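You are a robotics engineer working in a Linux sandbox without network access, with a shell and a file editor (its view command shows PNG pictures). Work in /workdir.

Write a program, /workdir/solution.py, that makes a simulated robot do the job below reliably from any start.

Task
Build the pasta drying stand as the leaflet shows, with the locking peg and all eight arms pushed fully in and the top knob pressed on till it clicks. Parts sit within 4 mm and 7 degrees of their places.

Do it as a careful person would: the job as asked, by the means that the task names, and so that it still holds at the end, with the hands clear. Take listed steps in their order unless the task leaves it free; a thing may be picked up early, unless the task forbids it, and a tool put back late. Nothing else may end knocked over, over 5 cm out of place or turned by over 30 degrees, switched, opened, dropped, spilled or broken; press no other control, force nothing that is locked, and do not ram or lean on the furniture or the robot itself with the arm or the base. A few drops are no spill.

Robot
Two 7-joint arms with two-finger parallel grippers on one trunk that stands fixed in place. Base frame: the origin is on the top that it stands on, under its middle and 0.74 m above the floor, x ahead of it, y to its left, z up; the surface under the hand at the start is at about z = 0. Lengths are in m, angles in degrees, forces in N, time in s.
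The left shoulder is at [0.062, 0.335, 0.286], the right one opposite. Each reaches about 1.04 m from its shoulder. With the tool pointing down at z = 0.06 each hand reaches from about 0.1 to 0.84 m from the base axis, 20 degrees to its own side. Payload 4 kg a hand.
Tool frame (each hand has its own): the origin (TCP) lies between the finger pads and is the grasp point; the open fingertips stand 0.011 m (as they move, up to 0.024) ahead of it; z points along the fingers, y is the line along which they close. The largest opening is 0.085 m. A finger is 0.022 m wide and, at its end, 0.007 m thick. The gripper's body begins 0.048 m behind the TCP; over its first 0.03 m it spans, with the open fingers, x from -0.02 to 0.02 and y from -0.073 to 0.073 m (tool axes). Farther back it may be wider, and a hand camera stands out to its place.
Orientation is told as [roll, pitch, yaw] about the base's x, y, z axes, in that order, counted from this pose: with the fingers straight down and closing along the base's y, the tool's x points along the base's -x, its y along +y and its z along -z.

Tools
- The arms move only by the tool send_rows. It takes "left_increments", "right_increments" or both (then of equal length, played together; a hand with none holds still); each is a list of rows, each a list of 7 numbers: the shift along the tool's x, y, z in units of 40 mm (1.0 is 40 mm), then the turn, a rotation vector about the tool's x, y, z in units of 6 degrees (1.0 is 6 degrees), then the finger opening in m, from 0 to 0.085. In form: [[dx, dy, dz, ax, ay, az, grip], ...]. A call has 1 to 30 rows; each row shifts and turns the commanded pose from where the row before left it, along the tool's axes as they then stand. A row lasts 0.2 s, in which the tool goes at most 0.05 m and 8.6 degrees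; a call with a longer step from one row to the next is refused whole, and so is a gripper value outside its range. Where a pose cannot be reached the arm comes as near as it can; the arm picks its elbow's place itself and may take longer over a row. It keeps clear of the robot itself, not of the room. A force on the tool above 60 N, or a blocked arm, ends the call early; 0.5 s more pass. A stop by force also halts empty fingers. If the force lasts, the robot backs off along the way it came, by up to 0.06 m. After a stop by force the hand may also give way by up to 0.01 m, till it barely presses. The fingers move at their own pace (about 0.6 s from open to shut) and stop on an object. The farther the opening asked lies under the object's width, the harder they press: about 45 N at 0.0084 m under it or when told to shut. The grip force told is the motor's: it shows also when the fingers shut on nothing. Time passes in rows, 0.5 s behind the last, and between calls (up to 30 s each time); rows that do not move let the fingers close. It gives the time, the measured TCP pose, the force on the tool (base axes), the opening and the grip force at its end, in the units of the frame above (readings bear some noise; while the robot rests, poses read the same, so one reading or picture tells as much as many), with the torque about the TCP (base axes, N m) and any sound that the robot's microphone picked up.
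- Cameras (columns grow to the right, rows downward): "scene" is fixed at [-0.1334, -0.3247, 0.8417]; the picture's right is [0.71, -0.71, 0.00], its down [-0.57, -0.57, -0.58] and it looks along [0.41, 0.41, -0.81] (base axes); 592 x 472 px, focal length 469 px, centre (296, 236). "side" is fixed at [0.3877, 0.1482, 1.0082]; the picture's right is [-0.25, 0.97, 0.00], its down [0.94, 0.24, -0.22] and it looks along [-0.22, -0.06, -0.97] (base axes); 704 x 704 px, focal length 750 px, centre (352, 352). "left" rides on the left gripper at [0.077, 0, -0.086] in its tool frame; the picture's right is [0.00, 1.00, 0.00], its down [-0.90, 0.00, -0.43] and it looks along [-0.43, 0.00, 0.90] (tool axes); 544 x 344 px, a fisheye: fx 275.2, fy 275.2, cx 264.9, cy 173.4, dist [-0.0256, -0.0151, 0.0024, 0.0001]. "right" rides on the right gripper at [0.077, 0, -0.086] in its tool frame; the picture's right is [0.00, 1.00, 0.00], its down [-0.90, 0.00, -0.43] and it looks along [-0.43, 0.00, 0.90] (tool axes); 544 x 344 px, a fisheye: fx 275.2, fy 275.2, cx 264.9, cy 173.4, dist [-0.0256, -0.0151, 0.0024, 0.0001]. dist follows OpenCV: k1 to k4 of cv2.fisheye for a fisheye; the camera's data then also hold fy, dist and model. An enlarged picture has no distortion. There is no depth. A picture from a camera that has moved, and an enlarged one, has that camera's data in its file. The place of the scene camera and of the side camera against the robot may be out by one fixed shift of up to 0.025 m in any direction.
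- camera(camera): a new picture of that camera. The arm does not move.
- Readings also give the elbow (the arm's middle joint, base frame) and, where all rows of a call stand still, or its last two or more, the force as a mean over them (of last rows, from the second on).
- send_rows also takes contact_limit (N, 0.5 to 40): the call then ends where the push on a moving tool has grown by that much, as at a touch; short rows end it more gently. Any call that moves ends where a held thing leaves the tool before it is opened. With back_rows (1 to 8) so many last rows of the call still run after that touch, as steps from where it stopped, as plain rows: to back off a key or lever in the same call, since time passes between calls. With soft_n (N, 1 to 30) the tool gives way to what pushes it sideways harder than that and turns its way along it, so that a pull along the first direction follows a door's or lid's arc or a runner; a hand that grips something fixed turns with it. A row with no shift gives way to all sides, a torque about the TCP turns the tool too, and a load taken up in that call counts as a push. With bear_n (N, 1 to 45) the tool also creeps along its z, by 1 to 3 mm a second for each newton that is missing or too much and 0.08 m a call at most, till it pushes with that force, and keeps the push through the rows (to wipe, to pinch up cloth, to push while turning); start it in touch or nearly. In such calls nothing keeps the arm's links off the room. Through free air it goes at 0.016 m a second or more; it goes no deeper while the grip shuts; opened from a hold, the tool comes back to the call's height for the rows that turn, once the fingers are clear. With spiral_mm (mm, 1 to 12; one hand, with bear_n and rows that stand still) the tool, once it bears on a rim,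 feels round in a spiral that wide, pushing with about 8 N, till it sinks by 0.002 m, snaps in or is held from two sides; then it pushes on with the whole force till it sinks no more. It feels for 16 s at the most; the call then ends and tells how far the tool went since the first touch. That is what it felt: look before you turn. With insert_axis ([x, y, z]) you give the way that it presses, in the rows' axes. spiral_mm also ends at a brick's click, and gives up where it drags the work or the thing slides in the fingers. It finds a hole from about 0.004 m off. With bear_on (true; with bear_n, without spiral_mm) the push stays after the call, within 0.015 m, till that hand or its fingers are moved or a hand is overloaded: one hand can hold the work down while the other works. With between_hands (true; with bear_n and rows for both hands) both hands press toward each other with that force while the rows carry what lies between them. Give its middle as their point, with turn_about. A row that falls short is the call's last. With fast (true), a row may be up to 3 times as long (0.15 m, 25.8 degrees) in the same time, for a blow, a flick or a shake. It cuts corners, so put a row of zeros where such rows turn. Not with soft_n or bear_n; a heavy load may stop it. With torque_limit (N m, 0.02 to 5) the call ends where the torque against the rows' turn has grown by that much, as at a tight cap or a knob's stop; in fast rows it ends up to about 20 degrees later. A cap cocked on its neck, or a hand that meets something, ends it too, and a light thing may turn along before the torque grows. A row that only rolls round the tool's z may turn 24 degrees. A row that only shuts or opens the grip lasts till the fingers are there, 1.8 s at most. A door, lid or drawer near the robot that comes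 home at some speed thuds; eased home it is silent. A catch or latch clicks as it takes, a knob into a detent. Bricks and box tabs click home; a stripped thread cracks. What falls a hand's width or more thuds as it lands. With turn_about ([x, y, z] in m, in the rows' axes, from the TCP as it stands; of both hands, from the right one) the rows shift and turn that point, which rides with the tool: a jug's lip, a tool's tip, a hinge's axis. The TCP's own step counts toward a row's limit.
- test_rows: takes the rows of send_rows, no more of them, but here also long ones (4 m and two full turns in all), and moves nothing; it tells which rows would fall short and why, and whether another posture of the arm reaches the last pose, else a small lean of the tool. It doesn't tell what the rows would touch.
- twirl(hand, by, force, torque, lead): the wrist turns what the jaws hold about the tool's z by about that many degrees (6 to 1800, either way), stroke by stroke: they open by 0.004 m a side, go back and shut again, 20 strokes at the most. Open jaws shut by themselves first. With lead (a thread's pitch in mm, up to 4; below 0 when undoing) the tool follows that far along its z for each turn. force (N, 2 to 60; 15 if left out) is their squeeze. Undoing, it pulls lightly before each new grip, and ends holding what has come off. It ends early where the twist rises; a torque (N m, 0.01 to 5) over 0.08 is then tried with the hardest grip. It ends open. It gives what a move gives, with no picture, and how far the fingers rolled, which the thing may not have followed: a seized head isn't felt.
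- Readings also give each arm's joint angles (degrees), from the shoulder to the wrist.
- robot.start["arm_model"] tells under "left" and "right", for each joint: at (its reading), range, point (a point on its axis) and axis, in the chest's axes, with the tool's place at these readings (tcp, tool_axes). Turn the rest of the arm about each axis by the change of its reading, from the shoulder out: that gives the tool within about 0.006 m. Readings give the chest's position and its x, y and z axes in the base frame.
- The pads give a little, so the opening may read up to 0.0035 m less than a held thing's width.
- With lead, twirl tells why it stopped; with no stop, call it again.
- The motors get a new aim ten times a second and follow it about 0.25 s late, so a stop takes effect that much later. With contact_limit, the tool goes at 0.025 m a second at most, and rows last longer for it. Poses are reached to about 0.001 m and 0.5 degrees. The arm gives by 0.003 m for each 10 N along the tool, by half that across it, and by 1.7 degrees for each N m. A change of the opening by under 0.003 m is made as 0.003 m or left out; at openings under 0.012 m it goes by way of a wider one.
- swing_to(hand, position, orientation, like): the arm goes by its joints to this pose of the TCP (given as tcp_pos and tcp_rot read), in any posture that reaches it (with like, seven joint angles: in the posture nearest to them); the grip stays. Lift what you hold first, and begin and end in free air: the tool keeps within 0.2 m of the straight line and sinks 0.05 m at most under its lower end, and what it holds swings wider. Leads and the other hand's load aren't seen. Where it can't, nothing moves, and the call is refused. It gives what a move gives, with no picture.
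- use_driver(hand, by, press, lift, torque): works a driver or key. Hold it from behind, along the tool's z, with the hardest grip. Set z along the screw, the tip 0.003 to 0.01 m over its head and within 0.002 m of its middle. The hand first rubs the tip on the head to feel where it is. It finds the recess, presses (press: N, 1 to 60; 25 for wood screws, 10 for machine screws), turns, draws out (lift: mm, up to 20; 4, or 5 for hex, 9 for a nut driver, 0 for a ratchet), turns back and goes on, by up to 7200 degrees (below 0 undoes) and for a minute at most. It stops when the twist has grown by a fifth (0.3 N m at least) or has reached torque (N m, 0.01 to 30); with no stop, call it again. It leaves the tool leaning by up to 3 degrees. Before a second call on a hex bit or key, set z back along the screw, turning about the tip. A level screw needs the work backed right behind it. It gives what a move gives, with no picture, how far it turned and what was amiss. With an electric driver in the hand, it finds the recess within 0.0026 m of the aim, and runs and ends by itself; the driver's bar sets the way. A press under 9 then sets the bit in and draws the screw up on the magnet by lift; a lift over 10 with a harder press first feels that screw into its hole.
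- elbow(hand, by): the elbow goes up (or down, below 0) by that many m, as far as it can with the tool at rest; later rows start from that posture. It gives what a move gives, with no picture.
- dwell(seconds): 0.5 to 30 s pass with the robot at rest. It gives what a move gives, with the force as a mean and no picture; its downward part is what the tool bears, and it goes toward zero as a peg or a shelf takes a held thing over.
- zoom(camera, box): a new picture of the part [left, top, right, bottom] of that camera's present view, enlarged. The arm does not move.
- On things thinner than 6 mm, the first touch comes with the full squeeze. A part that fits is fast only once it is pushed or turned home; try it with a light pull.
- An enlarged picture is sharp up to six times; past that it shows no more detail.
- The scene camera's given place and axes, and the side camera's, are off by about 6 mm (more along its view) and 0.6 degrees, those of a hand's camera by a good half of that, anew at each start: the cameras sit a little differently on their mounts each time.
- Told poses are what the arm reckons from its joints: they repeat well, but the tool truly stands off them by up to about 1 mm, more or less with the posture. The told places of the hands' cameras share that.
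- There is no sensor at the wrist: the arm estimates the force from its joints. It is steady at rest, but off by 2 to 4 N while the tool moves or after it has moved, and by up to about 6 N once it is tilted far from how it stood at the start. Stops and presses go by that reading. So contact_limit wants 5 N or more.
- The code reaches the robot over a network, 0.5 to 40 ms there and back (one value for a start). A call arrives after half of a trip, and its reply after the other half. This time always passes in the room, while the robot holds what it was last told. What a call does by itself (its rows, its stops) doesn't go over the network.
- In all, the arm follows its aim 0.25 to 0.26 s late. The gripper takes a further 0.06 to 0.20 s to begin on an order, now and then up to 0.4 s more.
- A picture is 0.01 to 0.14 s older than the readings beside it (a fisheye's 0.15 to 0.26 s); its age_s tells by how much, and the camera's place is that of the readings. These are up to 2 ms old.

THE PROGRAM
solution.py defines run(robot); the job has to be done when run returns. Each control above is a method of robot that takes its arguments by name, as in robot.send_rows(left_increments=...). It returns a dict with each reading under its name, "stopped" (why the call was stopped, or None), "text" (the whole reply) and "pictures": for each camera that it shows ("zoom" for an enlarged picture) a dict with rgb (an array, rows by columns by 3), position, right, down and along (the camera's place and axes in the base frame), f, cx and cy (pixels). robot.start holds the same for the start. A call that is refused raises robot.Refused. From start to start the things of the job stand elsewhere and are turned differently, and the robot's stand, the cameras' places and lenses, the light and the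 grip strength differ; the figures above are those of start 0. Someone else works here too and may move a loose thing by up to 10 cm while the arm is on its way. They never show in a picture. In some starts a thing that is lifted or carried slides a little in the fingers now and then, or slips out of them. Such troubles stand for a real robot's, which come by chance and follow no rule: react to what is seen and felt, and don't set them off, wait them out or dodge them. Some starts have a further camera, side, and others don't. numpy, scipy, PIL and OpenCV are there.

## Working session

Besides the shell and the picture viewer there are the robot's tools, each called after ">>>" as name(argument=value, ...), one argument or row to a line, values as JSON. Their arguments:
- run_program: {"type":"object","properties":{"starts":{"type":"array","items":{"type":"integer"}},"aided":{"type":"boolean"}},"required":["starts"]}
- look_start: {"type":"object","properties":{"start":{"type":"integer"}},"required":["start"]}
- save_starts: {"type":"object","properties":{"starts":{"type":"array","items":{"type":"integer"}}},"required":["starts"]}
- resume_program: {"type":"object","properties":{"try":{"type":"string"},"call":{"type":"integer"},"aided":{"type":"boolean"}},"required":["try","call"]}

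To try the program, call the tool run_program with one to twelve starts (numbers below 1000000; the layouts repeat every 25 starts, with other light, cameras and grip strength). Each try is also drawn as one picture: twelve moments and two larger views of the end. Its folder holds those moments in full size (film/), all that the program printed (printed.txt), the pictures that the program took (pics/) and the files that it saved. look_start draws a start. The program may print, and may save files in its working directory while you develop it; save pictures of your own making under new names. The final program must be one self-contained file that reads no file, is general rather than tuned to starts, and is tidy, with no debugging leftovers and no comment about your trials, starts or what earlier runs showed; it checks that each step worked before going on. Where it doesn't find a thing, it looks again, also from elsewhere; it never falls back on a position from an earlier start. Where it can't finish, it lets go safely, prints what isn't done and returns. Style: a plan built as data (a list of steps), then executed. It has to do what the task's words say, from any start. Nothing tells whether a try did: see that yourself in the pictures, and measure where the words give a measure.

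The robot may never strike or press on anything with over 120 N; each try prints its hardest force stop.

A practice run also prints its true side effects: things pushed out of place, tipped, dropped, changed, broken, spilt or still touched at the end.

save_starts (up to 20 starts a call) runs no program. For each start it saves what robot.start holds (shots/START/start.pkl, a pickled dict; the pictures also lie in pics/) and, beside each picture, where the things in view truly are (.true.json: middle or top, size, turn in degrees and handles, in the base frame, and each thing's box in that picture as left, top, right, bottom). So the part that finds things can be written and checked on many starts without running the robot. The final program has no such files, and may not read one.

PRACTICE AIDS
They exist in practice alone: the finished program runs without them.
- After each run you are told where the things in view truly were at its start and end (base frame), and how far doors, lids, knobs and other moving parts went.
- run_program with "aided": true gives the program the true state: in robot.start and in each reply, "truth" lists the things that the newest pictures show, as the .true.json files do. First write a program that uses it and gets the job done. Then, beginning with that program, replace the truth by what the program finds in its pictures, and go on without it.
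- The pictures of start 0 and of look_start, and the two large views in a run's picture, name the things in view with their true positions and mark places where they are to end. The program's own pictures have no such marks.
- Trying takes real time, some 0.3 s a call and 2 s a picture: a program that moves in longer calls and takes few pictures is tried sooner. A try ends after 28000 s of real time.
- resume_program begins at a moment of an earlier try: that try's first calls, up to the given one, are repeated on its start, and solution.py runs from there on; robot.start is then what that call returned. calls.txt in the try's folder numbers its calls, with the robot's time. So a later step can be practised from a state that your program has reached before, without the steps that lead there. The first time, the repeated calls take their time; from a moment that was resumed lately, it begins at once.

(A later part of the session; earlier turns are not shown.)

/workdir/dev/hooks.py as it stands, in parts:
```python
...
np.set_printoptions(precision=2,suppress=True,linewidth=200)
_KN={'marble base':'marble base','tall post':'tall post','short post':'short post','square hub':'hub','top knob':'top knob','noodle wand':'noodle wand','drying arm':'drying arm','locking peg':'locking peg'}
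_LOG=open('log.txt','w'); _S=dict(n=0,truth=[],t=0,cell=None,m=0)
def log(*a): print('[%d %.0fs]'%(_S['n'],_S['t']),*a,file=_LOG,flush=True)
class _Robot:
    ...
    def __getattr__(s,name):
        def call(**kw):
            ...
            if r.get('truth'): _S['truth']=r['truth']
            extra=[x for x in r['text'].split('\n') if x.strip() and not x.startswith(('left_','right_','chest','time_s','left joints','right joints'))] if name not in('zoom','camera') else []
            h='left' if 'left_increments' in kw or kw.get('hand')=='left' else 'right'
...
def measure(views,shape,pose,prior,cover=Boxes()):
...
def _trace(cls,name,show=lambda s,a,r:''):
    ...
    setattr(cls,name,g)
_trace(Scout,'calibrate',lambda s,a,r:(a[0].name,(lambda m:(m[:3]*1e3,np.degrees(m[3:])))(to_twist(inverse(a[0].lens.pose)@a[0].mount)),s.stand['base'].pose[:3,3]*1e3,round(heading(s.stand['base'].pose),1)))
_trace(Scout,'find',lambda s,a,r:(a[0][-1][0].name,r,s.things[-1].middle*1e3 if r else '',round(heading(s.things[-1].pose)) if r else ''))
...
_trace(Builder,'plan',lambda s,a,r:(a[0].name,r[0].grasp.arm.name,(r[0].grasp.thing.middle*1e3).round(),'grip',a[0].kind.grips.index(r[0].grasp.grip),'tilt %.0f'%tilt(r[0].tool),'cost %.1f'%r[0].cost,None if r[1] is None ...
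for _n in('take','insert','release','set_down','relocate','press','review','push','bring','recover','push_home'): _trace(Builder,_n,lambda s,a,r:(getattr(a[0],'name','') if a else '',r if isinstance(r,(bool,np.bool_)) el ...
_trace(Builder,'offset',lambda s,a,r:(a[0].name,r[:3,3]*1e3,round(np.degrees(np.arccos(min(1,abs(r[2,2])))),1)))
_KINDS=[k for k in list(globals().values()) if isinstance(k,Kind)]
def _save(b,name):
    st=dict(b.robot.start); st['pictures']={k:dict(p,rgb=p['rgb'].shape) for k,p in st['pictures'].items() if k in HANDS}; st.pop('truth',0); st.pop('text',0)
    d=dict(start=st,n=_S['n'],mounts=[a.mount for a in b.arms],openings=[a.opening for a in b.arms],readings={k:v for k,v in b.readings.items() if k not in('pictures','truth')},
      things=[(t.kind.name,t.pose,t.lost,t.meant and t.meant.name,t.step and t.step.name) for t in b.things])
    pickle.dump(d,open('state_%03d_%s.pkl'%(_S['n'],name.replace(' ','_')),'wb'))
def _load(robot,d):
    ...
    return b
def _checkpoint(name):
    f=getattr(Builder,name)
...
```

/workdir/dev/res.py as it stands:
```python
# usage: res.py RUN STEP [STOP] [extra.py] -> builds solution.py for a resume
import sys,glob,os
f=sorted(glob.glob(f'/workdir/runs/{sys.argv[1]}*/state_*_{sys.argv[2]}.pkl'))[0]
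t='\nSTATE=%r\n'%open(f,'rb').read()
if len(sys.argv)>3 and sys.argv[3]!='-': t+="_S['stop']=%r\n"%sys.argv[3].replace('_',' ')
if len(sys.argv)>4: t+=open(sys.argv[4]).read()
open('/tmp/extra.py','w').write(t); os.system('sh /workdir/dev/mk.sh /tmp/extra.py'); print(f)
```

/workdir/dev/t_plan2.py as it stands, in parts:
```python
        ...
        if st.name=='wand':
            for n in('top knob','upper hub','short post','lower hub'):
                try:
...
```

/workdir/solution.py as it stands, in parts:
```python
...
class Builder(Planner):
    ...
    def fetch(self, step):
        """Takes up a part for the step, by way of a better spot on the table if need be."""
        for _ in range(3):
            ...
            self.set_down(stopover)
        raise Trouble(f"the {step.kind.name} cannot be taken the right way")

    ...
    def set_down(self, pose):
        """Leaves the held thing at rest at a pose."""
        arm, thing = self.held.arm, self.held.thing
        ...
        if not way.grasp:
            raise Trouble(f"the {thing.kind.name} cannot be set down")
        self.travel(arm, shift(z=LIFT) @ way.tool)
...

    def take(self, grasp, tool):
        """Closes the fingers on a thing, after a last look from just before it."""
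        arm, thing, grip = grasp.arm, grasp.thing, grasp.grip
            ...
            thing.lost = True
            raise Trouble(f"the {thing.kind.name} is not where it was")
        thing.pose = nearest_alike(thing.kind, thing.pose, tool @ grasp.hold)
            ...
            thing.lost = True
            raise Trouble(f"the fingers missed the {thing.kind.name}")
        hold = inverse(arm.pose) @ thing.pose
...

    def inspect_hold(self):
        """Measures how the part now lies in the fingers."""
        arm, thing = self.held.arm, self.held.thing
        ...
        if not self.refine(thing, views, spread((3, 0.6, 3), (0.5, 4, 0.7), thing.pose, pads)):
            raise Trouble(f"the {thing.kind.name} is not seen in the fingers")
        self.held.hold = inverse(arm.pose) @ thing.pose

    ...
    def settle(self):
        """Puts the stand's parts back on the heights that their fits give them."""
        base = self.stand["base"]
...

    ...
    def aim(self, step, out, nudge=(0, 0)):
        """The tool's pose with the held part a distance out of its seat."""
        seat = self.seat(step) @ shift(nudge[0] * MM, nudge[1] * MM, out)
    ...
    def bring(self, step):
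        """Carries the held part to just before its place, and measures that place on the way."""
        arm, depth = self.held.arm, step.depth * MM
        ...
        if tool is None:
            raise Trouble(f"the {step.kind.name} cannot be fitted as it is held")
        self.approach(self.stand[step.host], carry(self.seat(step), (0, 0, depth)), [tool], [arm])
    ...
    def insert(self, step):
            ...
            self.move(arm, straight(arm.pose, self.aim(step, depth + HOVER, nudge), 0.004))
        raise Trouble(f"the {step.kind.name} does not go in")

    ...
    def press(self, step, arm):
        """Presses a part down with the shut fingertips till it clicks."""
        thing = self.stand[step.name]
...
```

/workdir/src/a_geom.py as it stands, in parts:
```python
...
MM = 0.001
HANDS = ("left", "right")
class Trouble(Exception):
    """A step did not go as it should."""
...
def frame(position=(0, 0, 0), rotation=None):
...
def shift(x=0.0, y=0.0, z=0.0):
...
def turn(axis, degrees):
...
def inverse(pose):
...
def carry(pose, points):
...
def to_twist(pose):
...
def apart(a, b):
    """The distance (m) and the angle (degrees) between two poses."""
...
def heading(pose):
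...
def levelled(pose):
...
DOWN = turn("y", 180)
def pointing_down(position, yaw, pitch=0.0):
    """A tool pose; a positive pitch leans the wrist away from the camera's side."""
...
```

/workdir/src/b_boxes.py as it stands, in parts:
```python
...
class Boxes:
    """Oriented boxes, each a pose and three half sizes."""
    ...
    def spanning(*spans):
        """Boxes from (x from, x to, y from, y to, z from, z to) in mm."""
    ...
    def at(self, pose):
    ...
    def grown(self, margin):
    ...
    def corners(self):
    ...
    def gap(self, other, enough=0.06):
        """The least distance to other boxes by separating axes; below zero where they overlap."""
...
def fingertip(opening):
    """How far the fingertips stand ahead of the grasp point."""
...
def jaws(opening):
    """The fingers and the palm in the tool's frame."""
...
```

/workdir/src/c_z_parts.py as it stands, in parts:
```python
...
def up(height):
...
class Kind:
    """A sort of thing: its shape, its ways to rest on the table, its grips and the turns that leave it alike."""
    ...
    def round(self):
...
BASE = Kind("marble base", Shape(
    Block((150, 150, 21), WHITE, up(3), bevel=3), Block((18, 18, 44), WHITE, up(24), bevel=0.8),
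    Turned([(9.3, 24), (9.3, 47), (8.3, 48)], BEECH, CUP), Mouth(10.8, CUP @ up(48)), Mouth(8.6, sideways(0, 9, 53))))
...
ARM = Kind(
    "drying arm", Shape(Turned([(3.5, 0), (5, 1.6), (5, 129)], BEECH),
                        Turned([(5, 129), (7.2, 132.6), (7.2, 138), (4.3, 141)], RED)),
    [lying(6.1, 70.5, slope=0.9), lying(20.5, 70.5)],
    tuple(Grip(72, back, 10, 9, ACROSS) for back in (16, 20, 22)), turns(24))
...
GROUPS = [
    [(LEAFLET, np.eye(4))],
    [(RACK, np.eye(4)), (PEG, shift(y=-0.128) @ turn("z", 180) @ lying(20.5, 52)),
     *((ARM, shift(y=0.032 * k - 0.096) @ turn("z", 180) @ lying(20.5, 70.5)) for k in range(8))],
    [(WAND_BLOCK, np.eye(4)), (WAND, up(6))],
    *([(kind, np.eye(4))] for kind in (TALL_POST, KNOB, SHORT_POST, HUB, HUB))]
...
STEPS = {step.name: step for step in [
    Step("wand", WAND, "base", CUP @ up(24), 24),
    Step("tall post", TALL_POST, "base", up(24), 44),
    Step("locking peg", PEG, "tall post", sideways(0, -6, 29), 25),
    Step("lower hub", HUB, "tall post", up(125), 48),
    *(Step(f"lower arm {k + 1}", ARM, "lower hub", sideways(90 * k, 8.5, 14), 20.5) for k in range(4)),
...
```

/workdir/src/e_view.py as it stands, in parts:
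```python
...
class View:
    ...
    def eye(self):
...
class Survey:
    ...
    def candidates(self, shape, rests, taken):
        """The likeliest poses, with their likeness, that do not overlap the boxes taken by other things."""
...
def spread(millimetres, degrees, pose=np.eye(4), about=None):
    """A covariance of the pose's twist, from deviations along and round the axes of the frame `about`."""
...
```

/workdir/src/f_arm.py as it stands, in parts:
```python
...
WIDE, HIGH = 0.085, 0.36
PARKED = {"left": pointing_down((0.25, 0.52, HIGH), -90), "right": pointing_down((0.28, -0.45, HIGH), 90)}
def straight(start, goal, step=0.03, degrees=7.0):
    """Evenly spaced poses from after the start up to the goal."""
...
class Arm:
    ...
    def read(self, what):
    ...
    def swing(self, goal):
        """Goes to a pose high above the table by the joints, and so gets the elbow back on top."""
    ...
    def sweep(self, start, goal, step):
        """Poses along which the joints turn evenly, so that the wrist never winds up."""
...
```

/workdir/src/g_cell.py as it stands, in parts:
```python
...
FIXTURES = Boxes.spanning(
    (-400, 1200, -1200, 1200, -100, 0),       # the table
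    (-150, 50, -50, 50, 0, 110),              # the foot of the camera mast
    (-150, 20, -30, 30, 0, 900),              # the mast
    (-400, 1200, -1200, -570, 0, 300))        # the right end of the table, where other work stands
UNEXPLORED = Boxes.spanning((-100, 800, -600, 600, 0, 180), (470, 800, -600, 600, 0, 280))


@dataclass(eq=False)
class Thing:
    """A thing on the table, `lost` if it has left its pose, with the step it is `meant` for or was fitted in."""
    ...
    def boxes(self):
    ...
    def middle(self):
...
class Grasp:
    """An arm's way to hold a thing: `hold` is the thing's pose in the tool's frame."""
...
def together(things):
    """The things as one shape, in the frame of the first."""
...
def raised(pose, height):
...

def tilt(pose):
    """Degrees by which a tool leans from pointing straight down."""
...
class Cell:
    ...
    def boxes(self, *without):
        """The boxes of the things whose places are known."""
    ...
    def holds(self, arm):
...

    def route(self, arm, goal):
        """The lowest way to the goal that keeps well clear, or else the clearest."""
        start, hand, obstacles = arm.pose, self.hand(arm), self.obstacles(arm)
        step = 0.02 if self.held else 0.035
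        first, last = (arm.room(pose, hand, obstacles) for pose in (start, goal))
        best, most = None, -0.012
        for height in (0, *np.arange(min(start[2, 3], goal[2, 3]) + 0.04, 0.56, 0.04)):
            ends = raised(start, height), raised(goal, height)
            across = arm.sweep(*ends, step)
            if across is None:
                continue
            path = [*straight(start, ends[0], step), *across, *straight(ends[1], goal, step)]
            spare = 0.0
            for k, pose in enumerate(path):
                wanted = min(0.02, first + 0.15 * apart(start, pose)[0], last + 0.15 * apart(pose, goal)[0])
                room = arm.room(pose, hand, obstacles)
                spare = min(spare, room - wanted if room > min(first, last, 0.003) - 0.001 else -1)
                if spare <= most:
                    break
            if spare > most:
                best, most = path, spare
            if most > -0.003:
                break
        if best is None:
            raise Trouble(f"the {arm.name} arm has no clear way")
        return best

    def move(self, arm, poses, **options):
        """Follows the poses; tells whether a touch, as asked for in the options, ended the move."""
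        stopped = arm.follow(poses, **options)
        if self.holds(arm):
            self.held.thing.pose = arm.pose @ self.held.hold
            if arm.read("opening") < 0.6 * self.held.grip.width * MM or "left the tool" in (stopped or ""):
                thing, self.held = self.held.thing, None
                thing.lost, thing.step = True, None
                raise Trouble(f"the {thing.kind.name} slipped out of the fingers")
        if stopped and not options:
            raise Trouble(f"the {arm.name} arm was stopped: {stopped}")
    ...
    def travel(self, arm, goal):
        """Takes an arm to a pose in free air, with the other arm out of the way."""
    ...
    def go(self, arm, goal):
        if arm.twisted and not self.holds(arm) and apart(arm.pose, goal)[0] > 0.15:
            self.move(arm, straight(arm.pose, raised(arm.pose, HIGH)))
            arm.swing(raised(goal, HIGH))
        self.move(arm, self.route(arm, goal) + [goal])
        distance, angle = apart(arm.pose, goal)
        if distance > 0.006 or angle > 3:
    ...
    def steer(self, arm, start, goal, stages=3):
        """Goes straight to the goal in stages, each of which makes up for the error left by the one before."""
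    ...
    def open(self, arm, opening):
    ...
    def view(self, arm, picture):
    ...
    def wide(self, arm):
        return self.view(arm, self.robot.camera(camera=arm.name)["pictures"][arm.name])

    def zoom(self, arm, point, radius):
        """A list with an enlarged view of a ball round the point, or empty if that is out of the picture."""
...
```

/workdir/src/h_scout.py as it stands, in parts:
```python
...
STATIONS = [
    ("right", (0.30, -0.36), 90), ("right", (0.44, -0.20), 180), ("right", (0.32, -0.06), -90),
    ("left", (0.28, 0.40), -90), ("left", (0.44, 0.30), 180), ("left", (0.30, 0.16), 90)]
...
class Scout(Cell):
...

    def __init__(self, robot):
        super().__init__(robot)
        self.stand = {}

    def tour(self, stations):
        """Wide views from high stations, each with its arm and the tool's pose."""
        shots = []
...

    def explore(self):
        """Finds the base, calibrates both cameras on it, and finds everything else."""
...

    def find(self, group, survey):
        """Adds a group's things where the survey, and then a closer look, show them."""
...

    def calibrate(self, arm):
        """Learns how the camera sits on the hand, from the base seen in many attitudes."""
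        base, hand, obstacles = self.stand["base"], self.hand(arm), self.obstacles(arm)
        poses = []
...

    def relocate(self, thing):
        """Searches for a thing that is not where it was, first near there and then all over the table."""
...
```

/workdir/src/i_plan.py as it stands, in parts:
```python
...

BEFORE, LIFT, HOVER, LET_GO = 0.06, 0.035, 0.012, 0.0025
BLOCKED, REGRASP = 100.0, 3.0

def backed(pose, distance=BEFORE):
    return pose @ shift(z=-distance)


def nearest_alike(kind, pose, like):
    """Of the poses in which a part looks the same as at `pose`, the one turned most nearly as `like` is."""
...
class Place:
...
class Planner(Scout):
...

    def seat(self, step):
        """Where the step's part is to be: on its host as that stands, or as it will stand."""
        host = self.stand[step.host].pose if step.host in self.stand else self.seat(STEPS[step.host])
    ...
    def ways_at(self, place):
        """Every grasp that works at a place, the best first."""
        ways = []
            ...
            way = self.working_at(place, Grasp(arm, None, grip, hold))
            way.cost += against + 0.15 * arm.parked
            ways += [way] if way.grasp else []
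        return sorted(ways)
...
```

```bash
cd /workdir && python3 - <<'EOF'
p='/workdir/src/g_cell.py'; s=open(p).read()
a=s.index("    def route(self"); z=s.index("    def move(self")
s=s[:a]+'''    def route(self, arm, goal):
        """The lowest way to the goal that keeps well clear, or else the clearest."""
        start, hand, obstacles = arm.pose, self.hand(arm), self.obstacles(arm)
        step = 0.02 if self.held else 0.035
        first, last = (arm.room(pose, hand, obstacles) for pose in (start, goal))

        def clearest(paths):
            best, most = None, -0.012
            for path in paths:
                spare = 0.0
                for pose in path:
                    wanted = min(0.02, first + 0.15 * apart(start, pose)[0], last + 0.15 * apart(pose, goal)[0])
                    room = arm.room(pose, hand, obstacles)
                    spare = min(spare, room - wanted if room > min(first, last, 0.003) - 0.001 else -1)
                    if spare <= most:
                        break
                best, most = (path, spare) if spare > most else (best, most)
                if most > -0.003:
                    break
            return best

        def climbs(pose, height):
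            for corner in [pose, backed(pose, 0.08)] + [side_step @ pose for side_step in SIDE_STEPS]:
                yield straight(pose, corner, step) + straight(corner, raised(corner, height), step)

        def crossings():
            for height in (0, *np.arange(min(start[2, 3], goal[2, 3]) + 0.04, 0.56, 0.04)):
                ascent, descent = clearest(climbs(start, height)), clearest(climbs(goal, height))
                if ascent and descent and (across := arm.sweep(ascent[-1], descent[-1], step)):
                    yield ascent + across + descent[-2::-1] + [goal]

        path = clearest(crossings())
        if path is None:
            raise Trouble(f"the {arm.name} arm has no clear way")
        return [pose for before, pose in zip([start] + path, path) if not np.allclose(before, pose)]

'''+s[z:]
s=s.replace('''UNEXPLORED = Boxes.spanning((-100, 800, -600, 600, 0, 180), (470, 800, -600, 600, 0, 280))
''','''UNEXPLORED = Boxes.spanning((-100, 800, -600, 600, 0, 180), (470, 800, -600, 600, 0, 280))
SIDE_STEPS = [frame(turn("z", yaw)[:3, 0] * distance) for distance in (0.05, 0.11) for yaw in range(0, 360, 45)]
BEFORE = 0.06
''')
s=s.replace('''def tilt(pose):''','''def backed(pose, distance=BEFORE):
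    return pose @ shift(z=-distance)


def tilt(pose):''')
s=s.replace('''        if arm.twisted and not self.holds(arm) and apart(arm.pose, goal)[0] > 0.15:
            self.move(arm, straight(arm.pose, raised(arm.pose, HIGH)))
            arm.swing(raised(goal, HIGH))
''','''        if arm.twisted and not self.holds(arm) and apart(arm.pose, goal)[0] > 0.15:
            with contextlib.suppress(Trouble):
                self.move(arm, self.route(arm, raised(arm.pose, HIGH)))
                arm.swing(raised(goal, HIGH))
''')
s=s.replace('''        return self.view(arm, self.robot.camera(camera=arm.name)["pictures"][arm.name])
''','''        view = self.view(arm, self.robot.camera(camera=arm.name)["pictures"][arm.name])
        view.cover += self.hand(arm).at(arm.pose)
        return view
''')
open(p,'w').write(s)

p='/workdir/src/i_plan.py'; s=open(p).read()
s=s.replace('''def backed(pose, distance=BEFORE):
    return pose @ shift(z=-distance)


''','').replace("BEFORE, LIFT, HOVER, LET_GO = 0.06, 0.035, 0.012, 0.0025","LIFT, HOVER, LET_GO = 0.035, 0.012, 0.0025")
s=s.replace('''    def seat(self, step):
        """Where''','''    def __init__(self, robot):
        super().__init__(robot)
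        self.tried = []

    def seat(self, step):
        """Where''')
s=s.replace('''        """Every grasp that works at a place, the best first."""''','''        """Every grasp that works at a place, the best first; those already tried in vain rank lower."""''')
s=s.replace('''            way.cost += against + 0.15 * arm.parked
''','''            way.cost += against + 0.15 * arm.parked + sum(0.7 for grasp in self.tried if grasp.arm is arm and grasp.hold is hold)
''')
open(p,'w').write(s)

p='/workdir/src/h_scout.py'; s=open(p).read()
s=s.replace('''        self.stand = {}
''','''        self.stand, self.shots, self.sought = {}, [], GROUPS
        self.tours = itertools.cycle((STATIONS, MORE_STATIONS))
''')
a=s.index("    def explore(self"); z=s.index("    def find(self")
s=s[:a]+'''    def rise(self):
        """Takes both hands up from wherever they start."""
        for arm in self.arms:
            self.move(arm, straight(arm.pose, raised(arm.pose, HIGH)))
        for arm in self.arms:
            arm.swing(PARKED[arm.name])

    def find_base(self):
        self.shots += self.tour(next(self.tours))
        if not self.find([(BASE, np.eye(4))], self.survey(self.shots)):
            raise Trouble("the marble base is not found")
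        self.stand["base"] = self.things[0]

    def find_parts(self):
        survey = self.survey(self.shots)
        self.sought = [group for group in self.sought if not self.find(group, survey)]
        if self.sought:
            self.shots = self.shots[-len(STATIONS):] + self.tour(next(self.tours))
            raise Trouble("not found: " + ", ".join(group[-1][0].name for group in self.sought))
        self.unexplored = Boxes()

'''+s[z:]
s=s.replace('''    def calibrate(self, arm):
        """Learns how the camera sits on the hand, from the base seen in many attitudes."""
''','''    def calibrate(self, name):
        """Learns how the camera sits on the hand, from the base seen in many attitudes."""
        arm = self.arms[HANDS.index(name)]
''')
a=s.index("    def relocate(self")
s=s[:a]+'''    def relocate(self, thing, *without):
        """Searches for a thing that is not where it was, first near there and then all over the table."""
        arm = min(self.arms, key=lambda arm: np.linalg.norm(arm.chain.points[1] - thing.middle))
        place, shape, others = np.clip(thing.middle[:2], (0.24, -0.4), (0.5, 0.45)), thing.kind.shape, self.boxes(thing, *without)
        rests, last, shots = [up(height) @ rest for rest in thing.kind.rests for height in (0, 24)], thing.pose, []
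        for stations in ([(arm.name, place, yaw) for yaw in (-120, 0, 120)], STATIONS, MORE_STATIONS):
            shots += self.tour(stations)
            found = [pose for likeness, pose in self.survey(shots).candidates(shape, rests, others)
                     if likeness > LIKELY and shape.boxes.at(pose).gap(FIXTURES + others) < 0.004]
            for thing.pose in distinct(found, shape)[:4]:
                if self.confirm(thing, loosely(thing, 6, 8)):
                    thing.lost = False
                    return
        thing.pose = last
        raise Trouble(f"the {thing.kind.name} cannot be found")
'''
open(p,'w').write(s)
EOF
cat > src/j_build.py <<'EOF'


# ---------------------------------------------------------------- taking parts and putting them down

TOUCH = 8.0


class Handler(Planner):
    """Takes things up and sets them down."""

    def fetch(self, step):
        """Takes up a part for the step, by way of a better spot on the table if need be."""
        for _ in range(3):
            choice, stopover = self.plan(step)
            self.pick_up(choice)
            if stopover is None:
                return
            self.set_down(stopover)
        raise Trouble(f"the {step.kind.name} cannot be taken the right way")

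    def make_room(self, step):
        """Moves the step's part aside now if the growing stand would put it out of reach."""
        choice, stopover = self.plan(step)
        choice.grasp.thing.meant = step
        if stopover is not None:
            self.pick_up(choice)
            self.set_down(stopover)

    def pick_up(self, choice):
        self.take(choice.grasp, choice.tool)
        arm = self.held.arm
        self.move(arm, straight(arm.pose, shift(z=LIFT) @ arm.pose, 0.005))

    def take(self, grasp, tool):
        """Closes the fingers on a thing, after a last look from just before it."""
        arm, thing, grip = grasp.arm, grasp.thing, grasp.grip
        self.tried.append(grasp)
        self.open(arm, grip.opening)
        self.travel(arm, backed(tool))
        if not self.refine(thing, self.close_up(arm, thing), loosely(thing, 3, 4)):
            thing.lost = True
            raise Trouble(f"the {thing.kind.name} is not where it was")
        thing.pose = nearest_alike(thing.kind, thing.pose, tool @ grasp.hold)
        tool = self.off_the_table(thing.pose @ inverse(grasp.hold), grip)
        self.steer(arm, backed(tool), backed(tool, 0.035), stages=1)
        self.move(arm, straight(arm.pose, tool, 0.005) + [tool], contact_limit=TOUCH + 4)
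        if apart(arm.pose, tool)[0] < 0.004:
            self.open(arm, 0.0)
        if abs(arm.read("opening") / MM - grip.width + 0.5) > 3.5:
            thing.lost = True
            self.draw_back(arm, grip)
            raise Trouble(f"the fingers missed the {thing.kind.name}")
        hold = inverse(arm.pose) @ thing.pose
        self.held = Grasp(arm, thing, grip, frame(hold[:3, 3] * (1, 0, 1), grasp.hold[:3, :3]))

    @staticmethod
    def off_the_table(tool, grip):
        lowest = min(jaws(opening).at(tool).corners()[..., 2].min() for opening in (grip.width * MM, grip.opening))
        return shift(z=max(0, 0.0012 - lowest)) @ tool

    def inspect_hold(self):
        """Measures how the part now lies in the fingers."""
        arm, thing = self.held.arm, self.held.thing
        views = self.close_up(arm, thing) + self.zoom(arm, thing.pose[:3, 3], 0.03)
        pads = arm.pose @ shift(z=self.held.grip.back * MM)
        if not any(self.refine(thing, views, spread((slide, 0.6, slide), (0.5, 1.3 * slide, 0.7), thing.pose, pads))
                   for slide in (3, 8)):
            raise Trouble(f"the {thing.kind.name} is not seen in the fingers")
        self.held.hold = inverse(arm.pose) @ thing.pose

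    def set_down(self, pose):
        """Leaves the held thing at rest at a pose."""
        arm, thing = self.held.arm, self.held.thing
        way = self.working_at(Place(thing.kind, shift(z=LET_GO) @ pose, self.boxes()), self.held)
        if not way.grasp:
            raise Trouble(f"the {thing.kind.name} cannot be set down")
        self.travel(arm, shift(z=LIFT) @ way.tool)
        with contextlib.suppress(Trouble):
            self.inspect_hold()
        pose = nearest_alike(thing.kind, pose, thing.pose)
        tool = self.off_the_table(pose @ inverse(self.held.hold), self.held.grip)
        self.move(arm, straight(arm.pose, shift(z=0.02) @ tool, 0.01))
        self.move(arm, straight(arm.pose, tool, 0.003) + [tool], contact_limit=TOUCH)
        thing.pose = pose
        self.release()

    def put_aside(self):
        """Sets the held thing down wherever that goes best."""
        thing, around = self.held.thing, self.boxes()
        ways = [(self.working_at(Place(thing.kind, shift(z=LET_GO) @ pose, around), self.held).cost, pose)
                for pose in self.spots(thing, around)]
        if not ways:
            raise Trouble(f"there is no free spot for the {thing.kind.name}")
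        self.set_down(min(ways, key=lambda way: way[0])[1])

    def release(self):
        arm, grip, self.held = self.held.arm, self.held.grip, None
        self.draw_back(arm, grip)

    def draw_back(self, arm, grip):
        self.open(arm, grip.opening)
        self.move(arm, straight(arm.pose, backed(arm.pose), 0.01))


# ---------------------------------------------------------------- fitting

ENTRY, HOME = 0.007, 0.0012
NUDGES = [(0, 0), (0, 0), (1.2, 0), (-1.2, 0), (0, 1.2), (0, -1.2)]
OVERSHOOT = 0.004


class Builder(Handler):
    """Fits the parts and checks that they are home."""

    def settle(self):
        """Puts the stand's parts back on the heights that their fits give them."""
        base = self.stand["base"]
        self.shift_stand(levelled(base.pose) @ inverse(base.pose))
        for thing in self.stand.values():
            if thing.step and not thing.kind.round:
                seat = self.seat(thing.step)
                thing.pose = seat @ levelled(inverse(seat) @ thing.pose)

    def shift_stand(self, motion):
        for thing in self.stand.values():
            thing.pose = motion @ thing.pose

    def stand_motion(self, arm, tipping):
        """How the stand as a whole has moved, as seen from where the arm is; None if it is not seen."""
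        parts = [thing for thing in self.stand.values() if not thing.kind.round]
        whole = Thing(Kind("stand", together(parts)), parts[0].pose)
        prior = loosely(whole, 3, 2) + spread(tipping, (tipping, tipping, 0))
        pose, _, support = measure(self.close_up(arm, whole), whole.kind.shape, whole.pose, prior, self.cover(*parts))
        return pose @ inverse(whole.pose) if support > AGREED else None

    def mouth(self, step):
        return carry(self.seat(step), (0, 0, step.depth * MM))

    def sight(self, arm, step):
        """Measures the stand, and then the step's host, from where the arm is; tells whether it saw the stand."""
        self.settle()
        motion = self.stand_motion(arm, 0)
        if motion is not None:
            self.shift_stand(motion)
            host = self.stand[step.host]
            if step.name not in self.stand or step.level:
                self.refine(host, self.zoom(arm, self.mouth(step), 0.06 if step.level else 0.04), loosely(host, 1, 1))
        return motion is not None

    def find_stand(self):
        """Follows the stand to where it has been moved."""
        parts = list(self.stand.values())
        whole, before = Thing(Kind("stand", together(parts)), parts[0].pose), parts[0].pose
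        for thing in parts:
            self.things.remove(thing)
        try:
            self.unexplored = whole.boxes.grown(0.03)
            self.relocate(whole)
            self.shift_stand(whole.pose @ inverse(before))
        finally:
            self.things, self.unexplored = parts + self.things, Boxes()

    def aim(self, step, out, nudge=(0, 0)):
        """The tool's pose with the held part a distance out of its seat."""
        seat = self.seat(step) @ shift(nudge[0] * MM, nudge[1] * MM, out)
        return nearest_alike(step.kind, seat, self.held.thing.pose) @ inverse(self.held.hold)

    def offset(self, step, thing):
        """Where the part's end is, from its seat; the last figure tells how far it stands out."""
        return carry(inverse(self.seat(step)), nearest_alike(step.kind, thing.pose, self.seat(step))[:3, 3])

    def bring(self, step):
        """Carries the held part to just before its place, and measures that place on the way."""
        arm = self.held.arm
        tool = self.working_at(self.place_of(step), self.held).tool
        if tool is None:
            raise Trouble(f"the {step.kind.name} cannot be fitted as it is held")
        self.approach(self.stand[step.host], self.mouth(step), [tool], [arm])
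        if not self.sight(arm, step):
            self.find_stand()
            raise Trouble("the stand was not where it had been")
        self.travel(arm, self.aim(step, step.depth * MM + HOVER + 0.004))

    def insert(self, step):
        """Gets the held part's end into its place, and tries again after a new look where it does not go in."""
        arm, depth = self.held.arm, step.depth * MM
        for nudge in NUDGES:
            self.bring(step)
            self.inspect_hold()
            self.steer(arm, self.aim(step, depth + HOVER + 0.004, nudge), self.aim(step, depth + 0.002, nudge))
            self.push(step, depth - ENTRY, nudge)
            if self.offset(step, self.held.thing)[2] < depth - ENTRY / 2 and not (step.level and self.gave_way(step)):
                return
            self.move(arm, straight(arm.pose, self.aim(step, depth + HOVER, nudge), 0.002))
        raise Trouble(f"the {step.kind.name} does not go in")

    def gave_way(self, step):
        """Whether the stand is being pushed over by a rod that has missed its hole."""
        motion, mouth = self.stand_motion(self.held.arm, 2), self.mouth(step)
        return motion is None or (mouth - carry(motion, mouth)) @ self.seat(step)[:3, 2] > ENTRY / 2

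    def push(self, step, out, nudge=(0, 0)):
        """Pushes gently till the held part stands a distance out of its seat, or is stopped."""
        arm, goal = self.held.arm, self.aim(step, out, nudge)
        self.move(arm, straight(arm.pose, goal, 0.002) + [goal], contact_limit=TOUCH)

    def drive_home(self, step):
        """Pushes the held part all the way in and lets go."""
        self.push(step, -OVERSHOOT if step.level else -0.0015)
        thing = self.stand[step.name] = self.held.thing
        out = max(0, self.offset(step, thing)[2])
        thing.step, thing.pose = step, self.seat(step) @ shift(z=out)
        self.release()

    def look_over(self, step):
        """How far the fitted part stands out of its seat."""
        thing = self.stand[step.name]
        arm = min(self.arms, key=lambda arm: np.linalg.norm(arm.pose[:3, 3] - thing.middle))
        prior = spread((1, 1, 3 if step.level else 1), 2.5 if step.level else 1, thing.pose, self.seat(step))
        for afar in (np.linalg.norm(arm.pose[:3, 3] - thing.middle) > 0.2 or arm.parked, True):
            if afar:
                outward = heading(self.seat(step) @ turn("y", 90))
                arm = self.approach(thing, thing.middle, [pointing_down((0, 0, 0), outward + yaw) for yaw in (0, 45, -45)])
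            if self.sight(arm, step) and self.refine(thing, self.close_up(arm, thing), prior):
                return self.offset(step, thing)[2]
        del self.stand[step.name]
        thing.step, thing.lost = None, True
        raise Trouble(f"the {step.name} is not in its place")

    def push_again(self, step):
        """Takes a fitted part anew and pushes it on."""
        thing = self.stand[step.name]
        ways = self.ways_at(Place(step.kind, thing.pose, self.boxes(thing), frame(self.seat(step)[:3, 2] * -0.005)))
        if not ways:
            raise Trouble(f"the {step.name} cannot be taken again")
        ways[0].grasp.thing = thing
        self.take(ways[0].grasp, ways[0].tool)
        self.inspect_hold()
        self.move(self.held.arm, [self.aim(step, self.offset(step, thing)[2])] * 2)
        self.drive_home(step)

    def press(self, step):
        """Presses a part down with the shut fingertips till it clicks."""
        thing = self.stand[step.name]
        arm = min(self.arms, key=lambda arm: np.linalg.norm(arm.pose[:3, 3] - thing.middle))
        top = carry(thing.pose, 2 * thing.kind.shape.middle)
        touch = pointing_down(top, heading(arm.pose @ DOWN)) @ shift(z=-fingertip(0))
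        self.open(arm, 0.0)
        self.travel(arm, backed(touch, 0.02))
        self.steer(arm, backed(touch, 0.02), backed(touch, 0.004), stages=2)
        for force in (15, 30, 45):
            self.move(arm, [arm.pose] * 10, bear_n=force)
            if "click" in self.readings["text"]:
                break
        self.move(arm, straight(arm.pose, backed(arm.pose), 0.01))

    def fit(self, step):
        """Brings a step about, from whatever state an earlier attempt has left."""
        if step.name not in self.stand:
            if not self.held:
                self.fetch(step)
            self.insert(step)
            self.drive_home(step)
        if step.clicks:
            self.press(step)
        for _ in range(3):
            if self.look_over(step) < (HOME if step.level else 0.003):
                return
            self.push_again(step)
        raise Trouble(f"the {step.name} is not fully home")

    def park(self):
        for arm in sorted(self.arms, key=lambda arm: arm.parked):
            if not self.holds(arm):
                self.go(arm, PARKED[arm.name])
                self.open(arm, WIDE)


# ---------------------------------------------------------------- the job

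ATTEMPTS = 6
PLAN = [
    ("raise the hands", Builder.rise),
    ("find the base", Builder.find_base),
    *((f"calibrate the {name} camera", Builder.calibrate, name) for name in HANDS),
    ("find the parts", Builder.find_parts),
    *((f"keep the {name} within reach", Builder.make_room, STEPS[name])
      for name in ("top knob", "upper hub", "short post", "lower hub")),
    *((f"fit the {step.name}", Builder.fit, step) for step in STEPS.values()),
    *((f"check the {step.name}", Builder.fit, step) for step in STEPS.values() if step.level),
    ("take the hands away", Builder.park)]


def carry_out(builder, task, action, *arguments):
    """Tries a task till it is done, setting right between the attempts what went wrong; tells whether it is."""
    builder.tried = []
    for _ in range(ATTEMPTS):
        try:
            if builder.held:
                builder.put_aside()
            for thing in builder.things:
                if thing.lost:
                    builder.relocate(thing)
            action(builder, *arguments)
            return True
        except (Trouble, builder.robot.Refused) as trouble:
            print(f"{task}: {trouble}")
    return False


def run(robot):
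    builder = Builder(robot)
    for done, task in enumerate(PLAN):
        if not carry_out(builder, *task):
            carry_out(builder, *PLAN[-1])
            print("not done: " + "; ".join(name for name, *_ in PLAN[done:-1]))
            return
    print("the stand is built")
EOF
python3 - <<'EOF'
p='/workdir/dev/hooks.py'; s=open(p).read()
s=s.replace("_trace(Scout,'calibrate',lambda s,a,r:(a[0].name,(lambda m:(m[:3]*1e3,np.degrees(m[3:])))(to_twist(inverse(a[0].lens.pose)@a[0].mount)),","_trace(Scout,'calibrate',lambda s,a,r:(a[0],(lambda m:(m[:3]*1e3,np.degrees(m[3:])))(to_twist(inverse(s.arms[HANDS.index(a[0])].lens.pose)@s.arms[HANDS.index(a[0])].mount)),")
s=s.replace("for _n in('take','insert','release','set_down','relocate','press','review','push','bring','recover','push_home')","for _n in('set_down','relocate','press','push_again','gave_way','find_stand','put_aside')")
s=s.replace("_trace(Builder,'offset',lambda s,a,r:(a[0].name,r[:3,3]*1e3,round(np.degrees(np.arccos(min(1,abs(r[2,2])))),1)))","_trace(Builder,'look_over',lambda s,a,r:(a[0].name,s.offset(a[0],s.stand[a[0].name])*1e3,'yaw %.1f'%heading(inverse(s.stand['base'].pose)@s.stand[a[0].host if a[0].level else a[0].name].pose)))")
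s=s.replace("d=dict(start=st,n=_S['n'],","d=dict(start=st,n=_S['n'],task=name,")
s=s.replace("'state_%03d_%s.pkl'%(_S['n'],name.replace(' ','_'))","'state_%03d_%s.pkl'%(_S['n'],name.replace(' the ',' ').replace(' ','_'))")
a=s.index("def _checkpoint(name):")
s=s[:a]+'''_carry_out=carry_out
def carry_out(b,task,*a):
    _S['cell']=b
    if task.startswith(('fit','check','keep the top')): _save(b,task)
    log('=====',task)
    if task.replace(' the ',' ')==_S.get('stop'): raise SystemExit
    return _carry_out(b,task,*a)
_run=run
def run(robot):
    t=_time.time(); r=_Robot(robot)
    if 'STATE' in globals():
        d=pickle.loads(STATE); b=_load(r,d); globals()['Builder']=lambda robot:b
        del PLAN[:[p[0] for p in PLAN].index(d.get('task','fit the lower arm 1'))]
    try: _run(r)
    except SystemExit: pass
    except BaseException: log(traceback.format_exc()); print(traceback.format_exc()[-300:])
    print('calls',_S['n'],'real %.0f cpu %.0f'%(_time.time()-t,_time.process_time()))
'''
s=s.replace("extra=[x for x in r['text']","if name=='send_rows' and set(r)-_S.setdefault('keys',set(r)): log('NEW KEYS',{k:r[k] for k in set(r)-_S['keys']})\n            extra=[x for x in r['text']")
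open(p,'w').write(s)
EOF
cat > /tmp/x1.py <<'EOF'
_dh=Builder.drive_home; _ov=iter([.003,.005,.007,.004])
def _drive(s,step):
    global OVERSHOOT
    if step.kind is ARM and 'lower' in step.name: OVERSHOOT=next(_ov,.004); log('OVERSHOOT',OVERSHOOT)
    else: OVERSHOOT=.004
    _dh(s,step)
Builder.drive_home=_drive
NUDGES.insert(0,(0,4.5)); _ins=Builder.insert
def _insert(s,step):
    NUDGES[0]={'lower arm 2':(0,4.5),'upper arm 2':(4.5,0),'short post':(3,0)}.get(step.name,(0,0)); _ins(s,step)
Builder.insert=_insert
EOF
python3 dev/res.py 017_start7 lower_arm_1 - /tmp/x1.py
```

```text
1805 solution.py
/workdir/runs/017_start7/state_182_lower_arm_1.pkl
```

>>> resume_program(
  try="017_start7",
  call=182,
  aided=true,
)

```text
start 7: the program ran to its end; ended at 826 s after 359 calls; force stops 0; side effects: none; picture: runs/018_start7/film.png
truly, at the start (base frame, m): marble base middle [0.333, 0.126, 0.034], turned -122.0 degrees; tall post middle [0.39, 0.291, 0.087], turned -104.0 degrees; locking peg middle [0.289, -0.392, 0.021], turned -178.0 degrees; square hub middle [0.163, 0.207, 0.014], turned -68.0 degrees; drying arm middle [0.28, -0.136, 0.021], turned -178.0 degrees; drying arm middle [0.281, -0.168, 0.021], turned -178.0 degrees; drying arm middle [0.281, -0.2, 0.021], turned -178.0 degrees; drying arm middle [0.282, -0.232, 0.021], turned -178.0 degrees; square hub middle [0.234, 0.329, 0.014], turned -97.0 degrees; drying arm middle [0.283, -0.264, 0.021], turned -178.0 degrees; drying arm middle [0.284, -0.296, 0.021], turned -178.0 degrees; drying arm middle [0.285, -0.328, 0.021], turned -178.0 degrees; drying arm middle [0.286, -0.36, 0.021], turned -178.0 degrees; short post middle [0.333, 0.409, 0.043], turned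 -96.0 degrees; noodle wand middle [0.468, 0.279, 0.062], turned -108.0 degrees; top knob middle [0.303, 0.325, 0.014], turned -94.0 degrees
truly, at the end (base frame, m): marble base middle [0.333, 0.126, 0.034], turned -122.0 degrees; tall post middle [0.334, 0.126, 0.111], turned 58.0 degrees; locking peg middle [0.308, 0.085, 0.049], turned -122.0 degrees; square hub middle [0.334, 0.126, 0.163], turned -32.0 degrees; drying arm middle [0.241, 0.027, 0.019], turned -124.0 degrees; drying arm middle [0.402, 0.082, 0.16], turned -33.0 degrees; drying arm middle [0.281, -0.2, 0.021], turned -178.0 degrees; drying arm middle [0.282, -0.232, 0.021], turned -178.0 degrees; square hub middle [0.234, 0.329, 0.014], turned -97.0 degrees; drying arm middle [0.283, -0.264, 0.021], turned -178.0 degrees; drying arm middle [0.284, -0.296, 0.021], turned -178.0 degrees; drying arm middle [0.285, -0.328, 0.021], turned -178.0 degrees; drying arm middle [0.286, -0.36, 0.021], turned -178.0 degrees; short post middle [0.333, 0.409, 0.043], turned -96.0 degrees; noodle wand middle [0.327, 0.191, 0.08], turned -136.0 degrees; top knob middle [0.303, 0.325, 0.014], turned -94.0 degrees
fit the lower arm 1: the lower arm 1 is not fully home
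fit the lower arm 2: the lower arm 2 is not fully home
fit the lower arm 2: the lower arm 2 is not fully home
fit the lower arm 2: the lower arm 2 is not fully home
fit the lower arm 2: the lower arm 2 is not fully home
fit the lower arm 2: the lower arm 2 is not fully home
fit the lower arm 2: the lower arm 2 is not fully home
not done: fit the lower arm 2; fit the lower arm 3; fit the lower arm 4; fit the short post; fit the upper hub; fit the upper arm 1; fit the upper arm 2; fit the upper arm 3; fit the upper arm 4; fit the top knob; check the locking peg; check the lower arm 1; check the lower arm 2; check the lower arm 3; check the lower arm 4; check the upper arm 1; check the upper arm 2; check the upper arm 3; check the upper arm 4
calls 541 real 753 cpu 33
```

```bash
cd /workdir && ls && ls runs | tail -20 && wc -l src/*.py dev/*.py && cat dev/lg.sh dev/mk.sh dev/res.py
```

```text
dev
pics
runs
shots
solution.py
src
start0
008_start1
009_start1
010_start1
011_start1
012_start1
013_start1
014_start0
015_start2
015_start26
015_start3
015_start30
015_start31
015_start34
015_start4
015_start7
016_start2
016_start4
017_start7
017_start8
018_start7
    89 src/a_geom.py
    79 src/b_boxes.py
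   122 src/c_shapes.py
   151 src/c_z_parts.py
    50 src/d_chain.py
   263 src/e_view.py
   113 src/f_arm.py
   208 src/g_cell.py
   183 src/h_scout.py
   135 src/i_plan.py
   318 src/j_build.py
   104 dev/b_shapes_old.py
    36 dev/base.py
    43 dev/col.py
    19 dev/col2.py
    31 dev/collect.py
    94 dev/fit0.py
    19 dev/grid.py
    81 dev/hooks.py
   190 dev/lib.py
    23 dev/m.py
    41 dev/mini.py
    54 dev/mini2.py
    43 dev/replay.py
     7 dev/res.py
     7 dev/sh.py
     7 dev/show.py
    10 dev/t_c8.py
    19 dev/t_cal.py
    39 dev/t_plan.py
    26 dev/t_plan2.py
    19 dev/t_r.py
     9 dev/t_search.py
    22 dev/t_why.py
    25 dev/t_why2.py
  2679 total
# usage: lg.sh RUNDIRGLOB FROM_PATTERN [N]
grep -v "group1 6" /workdir/runs/$1*/log.txt | grep -v swing_to | sed -n "/$2/,\$p" | head -${3:-60} | cut -c1-220 | sed -E 's/ +/ /g; s/ sd \[[^]]*\]//; s/cpu 0\.[0-9]//; s/send_rows //; s/\{.contact_limit.: ([0-9]+).0\}/cl\1/; s/\[ /[/g; s/np\.//g; s/array//g; s/measure //; s/^\[([0-9]+) [0-9]+s\]/\1/' | grep -v -E "^[0-9]+ (take|bring|insert|release) \(|push \(.*True"
cd /workdir; if [ "$1" = final ]; then cat src/*.py > solution.py; else cat src/*.py dev/hooks.py $1 > solution.py; fi; python3 -c "exec(open('/workdir/solution.py').read().replace(\"open('log.txt','w')\",'None'))"; wc -l solution.py
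# usage: res.py RUN STEP [STOP] [extra.py] -> builds solution.py for a resume
import sys,glob,os
f=sorted(glob.glob(f'/workdir/runs/{sys.argv[1]}*/state_*_{sys.argv[2]}.pkl'))[0]
t='\nSTATE=%r\n'%open(f,'rb').read()
if len(sys.argv)>3 and sys.argv[3]!='-': t+="_S['stop']=%r\n"%sys.argv[3].replace('_',' ')
if len(sys.argv)>4: t+=open(sys.argv[4]).read()
open('/tmp/extra.py','w').write(t); os.system('sh /workdir/dev/mk.sh /tmp/extra.py'); print(f)
```

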